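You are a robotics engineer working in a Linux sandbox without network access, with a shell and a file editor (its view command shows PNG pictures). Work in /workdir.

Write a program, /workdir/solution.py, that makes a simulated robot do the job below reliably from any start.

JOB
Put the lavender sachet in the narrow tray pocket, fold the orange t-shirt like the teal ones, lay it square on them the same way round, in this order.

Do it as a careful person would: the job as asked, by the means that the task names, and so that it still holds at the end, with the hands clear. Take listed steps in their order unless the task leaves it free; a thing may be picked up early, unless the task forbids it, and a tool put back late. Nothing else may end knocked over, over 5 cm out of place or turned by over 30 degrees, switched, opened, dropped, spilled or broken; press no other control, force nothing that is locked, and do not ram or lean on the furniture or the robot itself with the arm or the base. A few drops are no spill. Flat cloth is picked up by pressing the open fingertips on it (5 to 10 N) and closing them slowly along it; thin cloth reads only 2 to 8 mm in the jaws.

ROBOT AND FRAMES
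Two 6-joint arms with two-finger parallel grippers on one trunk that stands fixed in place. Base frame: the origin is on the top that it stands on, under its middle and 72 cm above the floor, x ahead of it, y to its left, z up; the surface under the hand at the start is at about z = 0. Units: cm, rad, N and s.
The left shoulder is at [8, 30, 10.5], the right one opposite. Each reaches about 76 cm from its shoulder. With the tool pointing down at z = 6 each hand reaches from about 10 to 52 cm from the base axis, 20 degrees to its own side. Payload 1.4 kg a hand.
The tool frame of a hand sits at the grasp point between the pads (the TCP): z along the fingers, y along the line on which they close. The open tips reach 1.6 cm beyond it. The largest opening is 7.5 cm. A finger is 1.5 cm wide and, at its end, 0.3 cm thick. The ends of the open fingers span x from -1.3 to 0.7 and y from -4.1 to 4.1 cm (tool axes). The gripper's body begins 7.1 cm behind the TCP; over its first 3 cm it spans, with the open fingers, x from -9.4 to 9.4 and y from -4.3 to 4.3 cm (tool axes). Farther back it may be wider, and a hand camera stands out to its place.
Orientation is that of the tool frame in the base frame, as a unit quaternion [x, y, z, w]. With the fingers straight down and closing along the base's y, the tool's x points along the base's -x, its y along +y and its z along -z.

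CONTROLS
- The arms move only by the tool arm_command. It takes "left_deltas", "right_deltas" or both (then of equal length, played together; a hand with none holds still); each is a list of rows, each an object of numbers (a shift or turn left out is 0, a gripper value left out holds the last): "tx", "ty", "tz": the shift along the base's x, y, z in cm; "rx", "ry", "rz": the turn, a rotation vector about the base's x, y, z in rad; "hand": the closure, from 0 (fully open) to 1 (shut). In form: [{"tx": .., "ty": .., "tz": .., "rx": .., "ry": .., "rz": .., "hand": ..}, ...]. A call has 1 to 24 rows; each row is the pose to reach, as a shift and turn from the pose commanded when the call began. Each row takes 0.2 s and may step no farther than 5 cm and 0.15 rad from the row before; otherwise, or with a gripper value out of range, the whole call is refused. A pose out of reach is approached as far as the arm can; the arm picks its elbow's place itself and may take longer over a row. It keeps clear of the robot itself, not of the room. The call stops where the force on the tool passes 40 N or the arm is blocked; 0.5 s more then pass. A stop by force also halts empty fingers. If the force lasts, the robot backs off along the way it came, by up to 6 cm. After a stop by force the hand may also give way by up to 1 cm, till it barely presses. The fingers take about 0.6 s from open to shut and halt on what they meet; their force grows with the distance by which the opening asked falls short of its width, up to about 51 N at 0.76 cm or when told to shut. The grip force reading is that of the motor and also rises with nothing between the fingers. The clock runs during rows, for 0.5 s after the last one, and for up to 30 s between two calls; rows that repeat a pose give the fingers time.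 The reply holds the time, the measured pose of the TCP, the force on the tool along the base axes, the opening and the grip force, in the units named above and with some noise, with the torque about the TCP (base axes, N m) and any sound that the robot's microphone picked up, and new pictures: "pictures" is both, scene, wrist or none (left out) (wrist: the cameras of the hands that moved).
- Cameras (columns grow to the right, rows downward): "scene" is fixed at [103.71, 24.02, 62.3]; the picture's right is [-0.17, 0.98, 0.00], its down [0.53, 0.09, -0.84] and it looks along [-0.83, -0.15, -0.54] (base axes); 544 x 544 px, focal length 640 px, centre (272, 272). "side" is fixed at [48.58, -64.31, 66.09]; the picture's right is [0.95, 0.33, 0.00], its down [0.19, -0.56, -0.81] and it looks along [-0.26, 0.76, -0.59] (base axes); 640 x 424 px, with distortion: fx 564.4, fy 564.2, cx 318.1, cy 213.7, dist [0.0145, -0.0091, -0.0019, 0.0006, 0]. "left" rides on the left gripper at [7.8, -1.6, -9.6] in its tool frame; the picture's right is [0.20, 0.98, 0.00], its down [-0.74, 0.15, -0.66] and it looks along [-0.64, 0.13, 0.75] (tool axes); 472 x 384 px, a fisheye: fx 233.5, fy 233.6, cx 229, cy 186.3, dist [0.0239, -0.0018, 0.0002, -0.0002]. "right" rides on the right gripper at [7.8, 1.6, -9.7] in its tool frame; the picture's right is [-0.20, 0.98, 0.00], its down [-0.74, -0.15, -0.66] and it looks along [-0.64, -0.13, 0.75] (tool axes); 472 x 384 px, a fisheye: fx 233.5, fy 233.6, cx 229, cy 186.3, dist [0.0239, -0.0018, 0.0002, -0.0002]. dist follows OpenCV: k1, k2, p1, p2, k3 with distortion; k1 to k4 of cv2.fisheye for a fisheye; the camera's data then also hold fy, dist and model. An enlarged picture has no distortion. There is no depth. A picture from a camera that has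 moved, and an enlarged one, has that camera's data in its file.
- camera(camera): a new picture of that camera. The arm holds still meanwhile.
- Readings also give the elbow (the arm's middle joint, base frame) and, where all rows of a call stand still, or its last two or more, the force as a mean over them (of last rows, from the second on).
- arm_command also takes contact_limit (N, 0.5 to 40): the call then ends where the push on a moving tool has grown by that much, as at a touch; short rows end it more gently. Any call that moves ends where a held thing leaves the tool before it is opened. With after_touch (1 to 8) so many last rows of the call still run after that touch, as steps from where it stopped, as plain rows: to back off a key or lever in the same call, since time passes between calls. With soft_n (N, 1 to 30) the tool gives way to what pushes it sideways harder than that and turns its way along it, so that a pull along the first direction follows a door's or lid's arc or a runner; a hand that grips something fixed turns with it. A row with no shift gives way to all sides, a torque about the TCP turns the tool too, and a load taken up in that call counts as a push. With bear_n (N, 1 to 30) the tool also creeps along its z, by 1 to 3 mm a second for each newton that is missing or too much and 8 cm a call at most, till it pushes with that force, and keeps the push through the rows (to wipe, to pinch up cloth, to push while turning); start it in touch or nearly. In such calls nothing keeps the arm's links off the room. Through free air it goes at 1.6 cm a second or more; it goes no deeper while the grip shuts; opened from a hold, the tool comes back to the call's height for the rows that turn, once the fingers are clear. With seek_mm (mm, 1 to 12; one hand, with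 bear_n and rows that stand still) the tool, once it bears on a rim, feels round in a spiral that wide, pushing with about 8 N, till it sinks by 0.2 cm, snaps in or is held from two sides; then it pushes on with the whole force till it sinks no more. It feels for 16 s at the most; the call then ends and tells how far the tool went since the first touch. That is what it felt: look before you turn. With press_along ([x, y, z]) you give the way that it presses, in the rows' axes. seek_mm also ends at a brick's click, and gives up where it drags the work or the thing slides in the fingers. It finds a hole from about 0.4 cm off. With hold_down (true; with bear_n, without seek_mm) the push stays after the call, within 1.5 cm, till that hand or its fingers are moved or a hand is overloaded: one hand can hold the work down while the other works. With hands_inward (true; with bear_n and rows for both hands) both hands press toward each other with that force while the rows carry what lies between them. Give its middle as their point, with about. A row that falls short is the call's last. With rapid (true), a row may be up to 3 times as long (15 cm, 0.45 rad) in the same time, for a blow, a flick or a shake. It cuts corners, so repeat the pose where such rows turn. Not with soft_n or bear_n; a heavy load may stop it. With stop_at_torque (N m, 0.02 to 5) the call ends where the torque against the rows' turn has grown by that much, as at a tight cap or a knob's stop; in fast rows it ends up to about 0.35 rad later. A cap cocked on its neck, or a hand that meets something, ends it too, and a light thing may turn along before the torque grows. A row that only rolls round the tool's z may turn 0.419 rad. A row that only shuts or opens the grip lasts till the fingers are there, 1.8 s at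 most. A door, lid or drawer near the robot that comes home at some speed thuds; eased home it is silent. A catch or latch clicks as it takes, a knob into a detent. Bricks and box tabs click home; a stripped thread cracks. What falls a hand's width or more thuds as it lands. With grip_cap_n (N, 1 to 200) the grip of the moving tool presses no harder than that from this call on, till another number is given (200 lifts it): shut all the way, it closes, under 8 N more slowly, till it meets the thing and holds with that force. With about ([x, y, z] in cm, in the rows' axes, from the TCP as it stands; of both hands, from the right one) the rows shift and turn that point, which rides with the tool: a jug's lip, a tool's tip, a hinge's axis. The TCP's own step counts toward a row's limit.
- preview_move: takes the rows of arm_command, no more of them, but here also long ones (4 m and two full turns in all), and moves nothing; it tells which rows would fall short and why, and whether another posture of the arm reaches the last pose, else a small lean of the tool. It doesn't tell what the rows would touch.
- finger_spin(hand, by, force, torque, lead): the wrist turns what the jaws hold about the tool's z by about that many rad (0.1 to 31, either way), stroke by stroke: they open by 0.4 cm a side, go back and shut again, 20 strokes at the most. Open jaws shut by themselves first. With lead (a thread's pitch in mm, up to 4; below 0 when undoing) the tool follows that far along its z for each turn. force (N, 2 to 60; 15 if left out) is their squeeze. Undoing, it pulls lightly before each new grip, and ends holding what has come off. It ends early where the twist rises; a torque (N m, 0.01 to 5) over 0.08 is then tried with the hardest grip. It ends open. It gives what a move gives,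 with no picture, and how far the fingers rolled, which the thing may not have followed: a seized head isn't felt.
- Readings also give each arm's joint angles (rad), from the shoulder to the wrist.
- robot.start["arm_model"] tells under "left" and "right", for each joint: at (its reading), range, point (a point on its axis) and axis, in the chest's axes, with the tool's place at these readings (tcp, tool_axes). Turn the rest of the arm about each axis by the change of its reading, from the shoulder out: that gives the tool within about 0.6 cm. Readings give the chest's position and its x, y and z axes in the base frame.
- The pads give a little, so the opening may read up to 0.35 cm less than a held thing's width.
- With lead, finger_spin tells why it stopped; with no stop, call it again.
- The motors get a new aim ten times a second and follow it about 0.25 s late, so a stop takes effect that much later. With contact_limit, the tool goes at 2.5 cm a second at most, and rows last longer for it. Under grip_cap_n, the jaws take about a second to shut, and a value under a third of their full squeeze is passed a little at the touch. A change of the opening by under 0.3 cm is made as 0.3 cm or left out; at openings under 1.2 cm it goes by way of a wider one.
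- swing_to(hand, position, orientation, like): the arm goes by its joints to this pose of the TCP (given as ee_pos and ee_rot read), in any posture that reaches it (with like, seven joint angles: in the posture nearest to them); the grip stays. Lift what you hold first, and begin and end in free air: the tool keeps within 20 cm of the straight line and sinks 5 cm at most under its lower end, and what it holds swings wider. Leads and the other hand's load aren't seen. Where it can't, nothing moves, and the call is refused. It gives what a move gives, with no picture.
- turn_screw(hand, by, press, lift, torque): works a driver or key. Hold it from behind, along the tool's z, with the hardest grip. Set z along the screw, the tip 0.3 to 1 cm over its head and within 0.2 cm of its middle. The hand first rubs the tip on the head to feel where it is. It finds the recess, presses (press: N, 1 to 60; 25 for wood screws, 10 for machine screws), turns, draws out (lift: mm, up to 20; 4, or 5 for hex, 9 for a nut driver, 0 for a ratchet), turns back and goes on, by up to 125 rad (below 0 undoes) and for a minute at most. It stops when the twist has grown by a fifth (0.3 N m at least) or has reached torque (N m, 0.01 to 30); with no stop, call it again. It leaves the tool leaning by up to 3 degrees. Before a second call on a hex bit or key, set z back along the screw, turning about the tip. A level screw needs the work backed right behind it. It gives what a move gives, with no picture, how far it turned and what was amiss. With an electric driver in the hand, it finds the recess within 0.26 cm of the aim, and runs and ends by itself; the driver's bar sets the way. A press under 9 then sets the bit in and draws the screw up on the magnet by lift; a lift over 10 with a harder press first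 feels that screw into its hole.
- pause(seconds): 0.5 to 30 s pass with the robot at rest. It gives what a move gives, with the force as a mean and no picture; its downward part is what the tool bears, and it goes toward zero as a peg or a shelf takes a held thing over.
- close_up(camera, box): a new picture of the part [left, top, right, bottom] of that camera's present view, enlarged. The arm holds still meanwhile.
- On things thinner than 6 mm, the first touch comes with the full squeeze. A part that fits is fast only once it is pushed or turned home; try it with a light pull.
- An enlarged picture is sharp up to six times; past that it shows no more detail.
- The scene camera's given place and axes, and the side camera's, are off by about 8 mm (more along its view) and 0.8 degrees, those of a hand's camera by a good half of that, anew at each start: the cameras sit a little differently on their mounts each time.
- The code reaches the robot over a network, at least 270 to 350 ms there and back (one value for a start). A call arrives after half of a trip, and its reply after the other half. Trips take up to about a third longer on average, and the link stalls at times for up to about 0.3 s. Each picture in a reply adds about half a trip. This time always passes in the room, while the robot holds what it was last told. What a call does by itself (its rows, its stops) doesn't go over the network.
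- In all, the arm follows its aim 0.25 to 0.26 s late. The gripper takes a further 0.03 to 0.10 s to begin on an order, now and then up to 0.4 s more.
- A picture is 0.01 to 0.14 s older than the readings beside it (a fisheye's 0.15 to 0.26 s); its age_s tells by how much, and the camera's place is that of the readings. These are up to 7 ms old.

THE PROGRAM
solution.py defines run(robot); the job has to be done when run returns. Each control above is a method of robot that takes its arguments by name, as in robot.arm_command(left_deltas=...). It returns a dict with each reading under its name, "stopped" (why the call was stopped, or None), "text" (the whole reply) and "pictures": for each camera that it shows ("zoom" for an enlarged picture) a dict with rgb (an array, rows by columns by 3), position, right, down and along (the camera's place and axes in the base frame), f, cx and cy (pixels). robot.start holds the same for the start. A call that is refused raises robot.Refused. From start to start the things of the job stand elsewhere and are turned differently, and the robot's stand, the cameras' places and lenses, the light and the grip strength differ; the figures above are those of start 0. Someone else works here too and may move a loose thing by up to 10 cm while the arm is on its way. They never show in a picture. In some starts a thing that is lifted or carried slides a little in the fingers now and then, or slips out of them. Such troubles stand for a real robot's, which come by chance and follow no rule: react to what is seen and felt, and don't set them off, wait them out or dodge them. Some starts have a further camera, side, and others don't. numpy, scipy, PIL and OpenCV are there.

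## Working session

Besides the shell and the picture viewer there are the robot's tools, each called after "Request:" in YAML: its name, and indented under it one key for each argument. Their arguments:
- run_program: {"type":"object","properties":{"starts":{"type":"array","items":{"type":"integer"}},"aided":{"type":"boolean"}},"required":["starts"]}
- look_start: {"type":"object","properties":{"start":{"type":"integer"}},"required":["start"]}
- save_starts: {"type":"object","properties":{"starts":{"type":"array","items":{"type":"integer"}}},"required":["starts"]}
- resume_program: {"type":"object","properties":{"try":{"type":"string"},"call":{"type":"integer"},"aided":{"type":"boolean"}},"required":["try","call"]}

Start 0 reads:
time_s: 0.0
left_ee_pos: [39.34, 29.56, 12.34]
left_ee_rot: [0.0, 1.0, -0.004, -0.01]
left_force: [-0.6, -1.0, -0.5]
left_ft_torque: [-0.01, 0.03, -0.01]
left_grip_width: 7.5
left_gripper_force: 0.1
left_joint angles: [0.009, 0.431, 0.0, 1.307, 1.422, 1.564, 0.009]
left_elbow: [18.99, 29.88, 34.49]
right_ee_pos: [39.78, -29.5, 12.46]
right_ee_rot: [0.001, 1.0, 0.003, -0.006]
right_force: [-0.1, 0.1, -0.7]
right_ft_torque: [0.02, 0.01, 0.01]
right_grip_width: 7.5
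right_gripper_force: 0.1
right_joint angles: [0.009, 0.445, 0.0, 1.283, 1.426, 1.562, 0.01]
right_elbow: [19.29, -29.9, 34.29]
chest position: [-0.0, 0.01, 10.5]
chest axes: [[1.0, 0.0, 0.0], [0.0, 1.0, 0.0], [0.0, 0.0, 1.0]]
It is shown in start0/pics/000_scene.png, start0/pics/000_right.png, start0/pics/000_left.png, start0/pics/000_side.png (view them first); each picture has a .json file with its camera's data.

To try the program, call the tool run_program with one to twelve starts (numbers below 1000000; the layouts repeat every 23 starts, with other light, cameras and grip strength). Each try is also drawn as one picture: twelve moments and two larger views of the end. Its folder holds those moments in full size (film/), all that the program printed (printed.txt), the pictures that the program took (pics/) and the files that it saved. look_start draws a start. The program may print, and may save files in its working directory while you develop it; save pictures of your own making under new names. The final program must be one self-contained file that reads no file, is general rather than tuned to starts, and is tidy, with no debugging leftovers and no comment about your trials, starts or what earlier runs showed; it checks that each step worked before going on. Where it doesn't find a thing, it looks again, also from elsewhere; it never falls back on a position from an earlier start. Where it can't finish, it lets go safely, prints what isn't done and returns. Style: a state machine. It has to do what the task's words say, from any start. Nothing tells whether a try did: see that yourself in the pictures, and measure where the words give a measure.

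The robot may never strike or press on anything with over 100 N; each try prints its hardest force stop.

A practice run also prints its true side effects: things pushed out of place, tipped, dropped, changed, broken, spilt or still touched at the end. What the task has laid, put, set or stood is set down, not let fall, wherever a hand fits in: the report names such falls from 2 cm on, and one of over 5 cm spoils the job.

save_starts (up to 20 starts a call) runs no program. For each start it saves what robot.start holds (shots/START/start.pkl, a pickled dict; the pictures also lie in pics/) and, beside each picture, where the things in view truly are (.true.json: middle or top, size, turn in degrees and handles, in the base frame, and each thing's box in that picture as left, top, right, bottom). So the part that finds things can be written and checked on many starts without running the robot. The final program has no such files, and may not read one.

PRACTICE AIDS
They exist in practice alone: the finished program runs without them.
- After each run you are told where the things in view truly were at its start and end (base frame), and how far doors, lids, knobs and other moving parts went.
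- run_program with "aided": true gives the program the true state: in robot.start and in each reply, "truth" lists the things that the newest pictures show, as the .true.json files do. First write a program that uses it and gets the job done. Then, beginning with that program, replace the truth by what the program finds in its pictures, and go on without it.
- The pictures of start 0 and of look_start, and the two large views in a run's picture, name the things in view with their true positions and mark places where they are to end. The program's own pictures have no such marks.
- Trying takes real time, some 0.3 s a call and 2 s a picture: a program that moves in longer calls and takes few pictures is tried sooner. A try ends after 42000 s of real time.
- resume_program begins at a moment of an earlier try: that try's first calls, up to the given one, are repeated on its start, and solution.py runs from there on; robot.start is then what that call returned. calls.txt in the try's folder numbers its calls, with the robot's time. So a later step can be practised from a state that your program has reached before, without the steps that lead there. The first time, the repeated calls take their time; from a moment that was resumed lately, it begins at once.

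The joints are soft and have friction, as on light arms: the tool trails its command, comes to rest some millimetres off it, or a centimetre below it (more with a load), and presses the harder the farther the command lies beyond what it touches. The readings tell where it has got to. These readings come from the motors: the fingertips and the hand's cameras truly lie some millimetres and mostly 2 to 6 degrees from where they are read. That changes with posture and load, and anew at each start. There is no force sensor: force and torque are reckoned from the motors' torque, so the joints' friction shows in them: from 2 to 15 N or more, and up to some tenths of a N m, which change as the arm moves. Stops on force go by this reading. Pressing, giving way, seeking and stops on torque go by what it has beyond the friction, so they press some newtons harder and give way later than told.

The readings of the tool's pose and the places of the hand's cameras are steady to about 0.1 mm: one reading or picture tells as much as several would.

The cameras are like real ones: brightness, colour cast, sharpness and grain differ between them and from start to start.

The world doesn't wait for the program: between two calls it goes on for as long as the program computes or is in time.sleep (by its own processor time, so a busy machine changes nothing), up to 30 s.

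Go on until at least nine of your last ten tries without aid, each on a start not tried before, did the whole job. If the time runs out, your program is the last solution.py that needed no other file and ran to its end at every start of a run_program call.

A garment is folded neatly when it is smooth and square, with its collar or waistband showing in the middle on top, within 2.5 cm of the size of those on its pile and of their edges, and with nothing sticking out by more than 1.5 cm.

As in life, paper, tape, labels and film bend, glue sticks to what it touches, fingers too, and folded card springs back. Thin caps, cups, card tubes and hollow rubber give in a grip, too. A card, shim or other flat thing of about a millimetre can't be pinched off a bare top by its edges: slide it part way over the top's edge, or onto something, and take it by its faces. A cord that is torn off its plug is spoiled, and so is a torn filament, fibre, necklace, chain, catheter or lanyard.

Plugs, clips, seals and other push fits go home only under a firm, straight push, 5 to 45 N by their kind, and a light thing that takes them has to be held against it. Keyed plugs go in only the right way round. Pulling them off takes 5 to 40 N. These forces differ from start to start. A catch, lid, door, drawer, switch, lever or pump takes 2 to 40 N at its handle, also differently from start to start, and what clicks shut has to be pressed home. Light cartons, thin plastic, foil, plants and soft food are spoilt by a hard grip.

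```bash
cd /workdir; ls -laR . | head -50; cat start0/pics/*.json; nproc; free -g; python3 -V; python3 -c "import cv2, scipy, numpy; print(cv2.__version__, scipy.__version__, numpy.__version__)"; pip list 2>/dev/null
```

```text
.:
total 16
drwxr-xr-x  4 agent agent 4096 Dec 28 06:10 .
drwxr-xr-x 22 root  root  4096 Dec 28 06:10 ..
drwxr-xr-x  2 agent agent 4096 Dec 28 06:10 pics
drwxr-xr-x  3 agent agent 4096 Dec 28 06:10 start0

./pics:
total 8
drwxr-xr-x 2 agent agent 4096 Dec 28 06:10 .
drwxr-xr-x 4 agent agent 4096 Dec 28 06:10 ..

./start0:
total 12
drwxr-xr-x 3 agent agent 4096 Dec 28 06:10 .
drwxr-xr-x 4 agent agent 4096 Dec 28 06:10 ..
drwxr-xr-x 2 agent agent 4096 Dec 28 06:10 pics

./start0/pics:
total 1344
drwxr-xr-x 2 agent agent   4096 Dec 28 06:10 .
drwxr-xr-x 3 agent agent   4096 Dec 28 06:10 ..
-rw-r--r-- 1 agent agent    273 Jan  1  1970 000_left.json
-rw-r--r-- 1 agent agent 245345 Jan  1  1970 000_left.png
-rw-r--r-- 1 agent agent    273 Jan  1  1970 000_right.json
-rw-r--r-- 1 agent agent 234355 Jan  1  1970 000_right.png
-rw-r--r-- 1 agent agent    195 Jan  1  1970 000_scene.json
-rw-r--r-- 1 agent agent 483132 Jan  1  1970 000_scene.png
-rw-r--r-- 1 agent agent    273 Jan  1  1970 000_side.json
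-rw-r--r-- 1 agent agent 381315 Jan  1  1970 000_side.png
{"position": [31.73, 27.94, 22.21], "right": [-0.2043, 0.9789, -0.0033], "down": [0.7522, 0.1592, 0.6394], "along": [0.6264, 0.1281, -0.7689], "f": 233.5, "cx": 229.0, "cy": 186.3, "fy": 233.6, "dist": [0.0239, -0.0018, 0.0002, -0.0002], "model": "fisheye", "age_s": 0.211}{"position": [32.09, -27.96, 22.12], "right": [0.2041, 0.9789, 0.0042], "down": [0.7476, -0.1587, 0.645], "along": [0.6321, -0.1285, -0.7642], "f": 233.5, "cx": 229.0, "cy": 186.3, "fy": 233.6, "dist": [0.0239, -0.0018, 0.0002, -0.0002], "model": "fisheye", "age_s": 0.235}{"position": [103.71, 24.02, 62.3], "right": [-0.1749, 0.9846, 0.0], "down": [0.5301, 0.0942, -0.8427], "along": [-0.8297, -0.1474, -0.5384], "f": 640.5, "cx": 272.0, "cy": 272.0, "age_s": 0.037}{"position": [48.58, -64.31, 66.09], "right": [0.9456, 0.3253, 0.0], "down": [0.1916, -0.5571, -0.808], "along": [-0.2628, 0.7641, -0.5891], "f": 564.4, "cx": 318.1, "cy": 213.7, "fy": 564.2, "dist": [0.0145, -0.0091, -0.0019, 0.0006, 0], "model": "radial", "age_s": 0.024}2
               total        used        free      shared  buff/cache   available
Mem:               3           0           3           0           0           3
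Swap:              0           0           0
Python 3.13.15
4.12.0 1.16.1 2.3.5
```

View /workdir/start0/pics/000_scene.png

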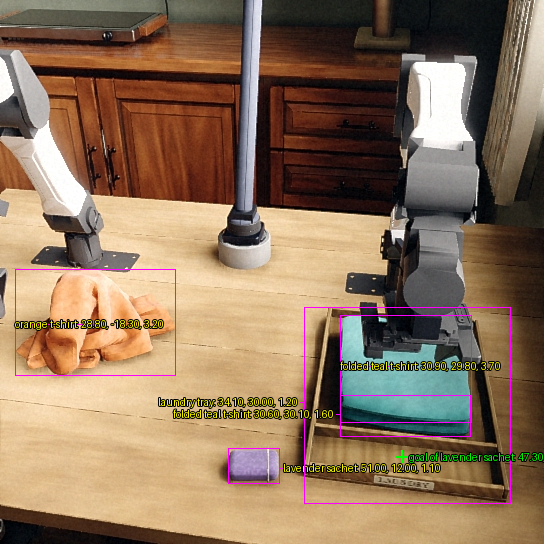

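View /workdir/start0/pics/000_side.png

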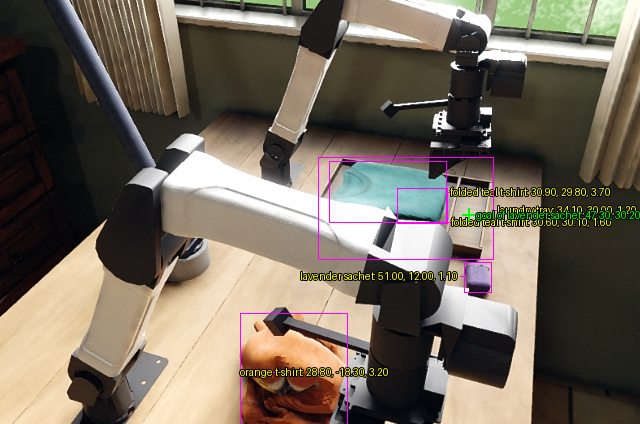

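View /workdir/start0/pics/000_left.png

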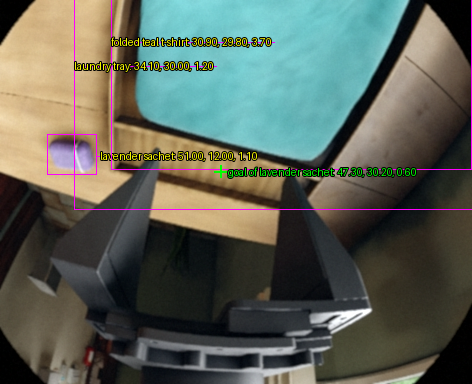

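View /workdir/start0/pics/000_right.png

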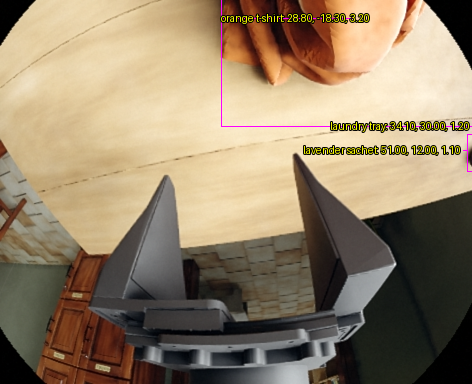

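Request:
save_starts:
  starts: [0,1,2,3,4,5,6,7,8,9,10,11,12,13,14,15,16,17,18,19]

```text
shots/0: start.pkl, pics/000_scene.true.json, pics/000_right.true.json, pics/000_left.true.json, pics/000_side.true.json
shots/1: start.pkl, pics/000_scene.true.json, pics/000_right.true.json, pics/000_left.true.json, pics/000_side.true.json
shots/2: start.pkl, pics/000_scene.true.json, pics/000_right.true.json, pics/000_left.true.json, pics/000_side.true.json
shots/3: start.pkl, pics/000_scene.true.json, pics/000_right.true.json, pics/000_left.true.json, pics/000_side.true.json
shots/4: start.pkl, pics/000_scene.true.json, pics/000_right.true.json, pics/000_left.true.json, pics/000_side.true.json
shots/5: start.pkl, pics/000_scene.true.json, pics/000_right.true.json, pics/000_left.true.json, pics/000_side.true.json
shots/6: start.pkl, pics/000_scene.true.json, pics/000_right.true.json, pics/000_left.true.json, pics/000_side.true.json
shots/7: start.pkl, pics/000_scene.true.json, pics/000_right.true.json, pics/000_left.true.json, pics/000_side.true.json
shots/8: start.pkl, pics/000_scene.true.json, pics/000_right.true.json, pics/000_left.true.json, pics/000_side.true.json
shots/9: start.pkl, pics/000_scene.true.json, pics/000_right.true.json, pics/000_left.true.json, pics/000_side.true.json
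shots/10: start.pkl, pics/000_scene.true.json, pics/000_right.true.json, pics/000_left.true.json, pics/000_side.true.json
shots/11: start.pkl, pics/000_scene.true.json, pics/000_right.true.json, pics/000_left.true.json, pics/000_side.true.json
shots/12: start.pkl, pics/000_scene.true.json, pics/000_right.true.json, pics/000_left.true.json, pics/000_side.true.json
shots/13: start.pkl, pics/000_scene.true.json, pics/000_right.true.json, pics/000_left.true.json, pics/000_side.true.json
shots/14: start.pkl, pics/000_scene.true.json, pics/000_right.true.json, pics/000_left.true.json, pics/000_side.true.json
shots/15: start.pkl, pics/000_scene.true.json, pics/000_right.true.json, pics/000_left.true.json, pics/000_side.true.json
shots/16: start.pkl, pics/000_scene.true.json, pics/000_right.true.json, pics/000_left.true.json, pics/000_side.true.json
shots/17: start.pkl, pics/000_scene.true.json, pics/000_right.true.json, pics/000_left.true.json, pics/000_side.true.json
shots/18: start.pkl, pics/000_scene.true.json, pics/000_right.true.json, pics/000_left.true.json, pics/000_side.true.json
shots/19: start.pkl, pics/000_scene.true.json, pics/000_right.true.json, pics/000_left.true.json, pics/000_side.true.json
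```

```bash
cd /workdir; ls shots/0 shots/0/pics; cat shots/0/pics/000_scene.true.json; echo; python3 -c "
import pickle
d=pickle.load(open('shots/0/start.pkl','rb'))
for k,v in d.items():
    if k=='pictures':
        for c,p in v.items(): print(c,{kk:(vv if kk!='rgb' else vv.shape) for kk,vv in p.items()})
    else: print(k,':',v)
"
python3 -c "
import cv2,numpy as np
ims=[cv2.imread(f'shots/{i}/pics/000_scene.png') for i in range(20)]
print([i.shape for i in ims])
ims=[cv2.resize(i,(480,480)) for i in ims]
for k in range(2):
    s=ims[k*12:k*12+12]
    while len(s)<12: s.append(np.zeros_like(ims[0]))
    cv2.imwrite(f'/tmp/m{k}.png',np.vstack([np.hstack(s[r*4:r*4+4]) for r in range(3)]))
"
```

```text
shots/0:
pics
start.pkl

shots/0/pics:
000_left.json
000_left.png
000_left.true.json
000_right.json
000_right.png
000_right.true.json
000_scene.json
000_scene.png
000_scene.true.json
000_side.json
000_side.png
000_side.true.json
{"time_s": 0.0, "things": [{"name": "lavender sachet", "centre": [51.0, 12.0, 1.1], "size": [6.2, 4.0, 2.2], "yaw": 100.0, "tilt": 0, "foot_top_z": [0.0, 2.2], "box": [228, 448, 279, 483]}, {"name": "narrow tray pocket", "top": [47.3, 30.2, 0.6], "size": [22.4, 5.8], "yaw": 91.0}, {"name": "orange t-shirt", "centre": [28.8, -18.3, 3.2], "corners": [[19.5, -12.7, 0.2], [34.7, -29.0, 0.3], [38.2, -24.5, 0.4], [25.4, -6.0, 0.8]], "top_z": 11.1, "own_corners": [[36.7, -18.8, 0.1], [29.4, -18.7, 0.1], [25.1, -7.9, 0.1], [33.3, -26.6, 0.1]], "lies_open": 0.21, "neck": [20.7, -15.1, 0.5], "box": [15, 269, 175, 375]}, {"name": "folded teal t-shirt", "centre": [30.9, 29.8, 3.7], "size": [18.9, 22.9, 2.1], "yaw": 91.0, "tilt": 0, "foot_top_z": [2.7, 4.8], "box": [340, 315, 471, 422]}, {"name": "laundry tray", "centre": [34.1, 30.0, 1.2], "size": [24.0, 33.6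, 2.4], "yaw": 91.0, "tilt": 0, "foot_top_z": [0.0, 2.4], "box": [304, 307, 510, 503]}, {"name": "folded teal t-shirt", "centre": [30.6, 30.1, 1.6], "size": [18.9, 22.9, 2.1], "yaw": 90.0, "tilt": 0, "foot_top_z": [0.4, 2.8], "box": [340, 395, 470, 436]}]}
stopped : None
text : time_s: 0.0
left_ee_pos: [39.34, 29.56, 12.34]
left_ee_rot: [0.0, 1.0, -0.004, -0.01]
left_force: [-0.6, -1.0, -0.5]
left_ft_torque: [-0.01, 0.03, -0.01]
left_grip_width: 7.5
left_gripper_force: 0.1
left_joint angles: [0.009, 0.431, 0.0, 1.307, 1.422, 1.564, 0.009]
left_elbow: [18.99, 29.88, 34.49]
right_ee_pos: [39.78, -29.5, 12.46]
right_ee_rot: [0.001, 1.0, 0.003, -0.006]
right_force: [-0.1, 0.1, -0.7]
right_ft_torque: [0.02, 0.01, 0.01]
right_grip_width: 7.5
right_gripper_force: 0.1
right_joint angles: [0.009, 0.445, 0.0, 1.283, 1.426, 1.562, 0.01]
right_elbow: [19.29, -29.9, 34.29]
chest position: [-0.0, 0.01, 10.5]
chest axes: [[1.0, 0.0, 0.0], [0.0, 1.0, 0.0], [0.0, 0.0, 1.0]]
time_s : 0.0
left_ee_pos : [39.34, 29.56, 12.34]
left_ee_rot : [0.0, 1.0, -0.004, -0.01]
left_force : [-0.6, -1.0, -0.5]
left_ft_torque : [-0.01, 0.03, -0.01]
left_grip_width : 7.5
left_gripper_force : 0.1
left_joint angles : [0.009, 0.431, 0.0, 1.307, 1.422, 1.564, 0.009]
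left_elbow : [18.99, 29.88, 34.49]
right_ee_pos : [39.78, -29.5, 12.46]
right_ee_rot : [0.001, 1.0, 0.003, -0.006]
right_force : [-0.1, 0.1, -0.7]
right_ft_torque : [0.02, 0.01, 0.01]
right_grip_width : 7.5
right_gripper_force : 0.1
right_joint angles : [0.009, 0.445, 0.0, 1.283, 1.426, 1.562, 0.01]
right_elbow : [19.29, -29.9, 34.29]
chest position : [-0.0, 0.01, 10.5]
chest axes : [[1.0, 0.0, 0.0], [0.0, 1.0, 0.0], [0.0, 0.0, 1.0]]
scene {'position': array([103.71,  24.02,  62.3 ]), 'right': array([-0.1749,  0.9846,  0.    ]), 'down': array([ 0.5301,  0.0942, -0.8427]), 'along': array([-0.8297, -0.1474, -0.5384]), 'f': 640.5, 'cx': 272.0, 'cy': 272.0, 'age_s': 0.037, 'rgb': (544, 544, 3)}
right {'position': array([ 32.09, -27.96,  22.12]), 'right': array([0.2041, 0.9789, 0.0042]), 'down': array([ 0.7476, -0.1587,  0.645 ]), 'along': array([ 0.6321, -0.1285, -0.7642]), 'f': 233.5, 'cx': 229.0, 'cy': 186.3, 'fy': 233.6, 'dist': array([ 0.0239, -0.0018,  0.0002, -0.0002]), 'model': 'fisheye', 'age_s': 0.235, 'rgb': (384, 472, 3)}
left {'position': array([31.73, 27.94, 22.21]), 'right': array([-0.2043,  0.9789, -0.0033]), 'down': array([0.7522, 0.1592, 0.6394]), 'along': array([ 0.6264,  0.1281, -0.7689]), 'f': 233.5, 'cx': 229.0, 'cy': 186.3, 'fy': 233.6, 'dist': array([ 0.0239, -0.0018,  0.0002, -0.0002]), 'model': 'fisheye', 'age_s': 0.211, 'rgb': (384, 472, 3)}
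side {'position': array([ 48.58, -64.31,  66.09]), 'right': array([0.9456, 0.3253, 0.    ]), 'down': array([ 0.1916, -0.5571, -0.808 ]), 'along': array([-0.2628,  0.7641, -0.5891]), 'f': 564.4, 'cx': 318.1, 'cy': 213.7, 'fy': 564.2, 'dist': array([ 0.0145, -0.0091, -0.0019,  0.0006,  0.    ]), 'model': 'radial', 'age_s': 0.024, 'rgb': (424, 640, 3)}
arm_model : {'left': {'at': [0.00803, 0.43179, 0.0, 1.30743, 1.42244, 1.56364, 0.00873], 'range': [[-2.58309, 3.01942], [-1.53589, 2.05949], [0.0, 0.0], [0.03491, 3.05433], [-1.53589, 1.53589], [0.03491, 3.10669], [-2.05949, 2.05949]], 'point': [[6.0, 30.0, -4.09], [8.0, 29.98, 0.0], [8.0, 29.98, 0.0], [19.05, 29.89, 23.98], [44.21, 29.69, 25.79], [48.01, 29.66, 18.31], [43.99, 29.67, 14.86]], 'axis': [[0.0, 0.0, -1.0], [0.0081, 1.0, 0.0], [0.0, 0.0, 0.0], [0.0081, 1.0, 0.0], [0.0081, 1.0, 0.0], [0.9998, -0.0081, -0.0202], [0.0202, 0.007, 0.9998]], 'slides': [False, False, False, False, False, False, False], 'tcp': [39.32, 29.57, 1.85], 'tool_axes': [[-0.9998, -0.0006, 0.0202], [-0.0007, 1.0, -0.007], [-0.0202, -0.007, -0.9998]]}, 'right': {'at': [0.00908, 0.44436, 0.0, 1.28334, 1.42663, 1.56294, 0.01082], 'range': [[-2.58309, 3.01942], [-1.53589, 2.05949], [0.0, 0.0], [0.03491, 3.05433], [-1.53589, 1.53589], [0.03491, 3.10669], [-2.05949, 2.05949]], 'point': [[6.0, -30.0, -4.09], [8.0, -29.98, 0.0], [8.0, -29.98, 0.0], [19.35, -29.88, 23.84], [44.49, -29.64, 25.94], [48.34, -29.61, 18.49], [44.35, -29.62, 15.01]], 'axis': [[0.0, 0.0, 1.0], [-0.0092, 1.0, 0.0], [0.0, 0.0, 0.0], [-0.0092, 1.0, 0.0], [-0.0092, 1.0, 0.0], [-0.9999, -0.0092, 0.0127], [-0.0128, 0.0078, -0.9999]], 'slides': [False, False, False, False, False, False, False], 'tcp': [39.78, -29.51, 1.96], 'tool_axes': [[-0.9999, 0.0017, 0.0128], [0.0018, 1.0, 0.0078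], [-0.0128, 0.0078, -0.9999]]}}
[(544, 544, 3), (544, 544, 3), (544, 544, 3), (544, 544, 3), (544, 544, 3), (544, 544, 3), (544, 544, 3), (544, 544, 3), (544, 544, 3), (544, 544, 3), (544, 544, 3), (544, 544, 3), (544, 544, 3), (544, 544, 3), (544, 544, 3), (544, 544, 3), (544, 544, 3), (544, 544, 3), (544, 544, 3), (544, 544, 3)]
```

Request:
save_starts:
  starts: [20,21,22,23,24,46]

```text
shots/20: start.pkl, pics/000_scene.true.json, pics/000_right.true.json, pics/000_left.true.json, pics/000_side.true.json
shots/21: start.pkl, pics/000_scene.true.json, pics/000_right.true.json, pics/000_left.true.json, pics/000_side.true.json
shots/22: start.pkl, pics/000_scene.true.json, pics/000_right.true.json, pics/000_left.true.json, pics/000_side.true.json
shots/23: start.pkl, pics/000_scene.true.json, pics/000_right.true.json, pics/000_left.true.json, pics/000_side.true.json
shots/24: start.pkl, pics/000_scene.true.json, pics/000_right.true.json, pics/000_left.true.json, pics/000_side.true.json
shots/46: start.pkl, pics/000_scene.true.json, pics/000_right.true.json, pics/000_left.true.json, pics/000_side.true.json
```

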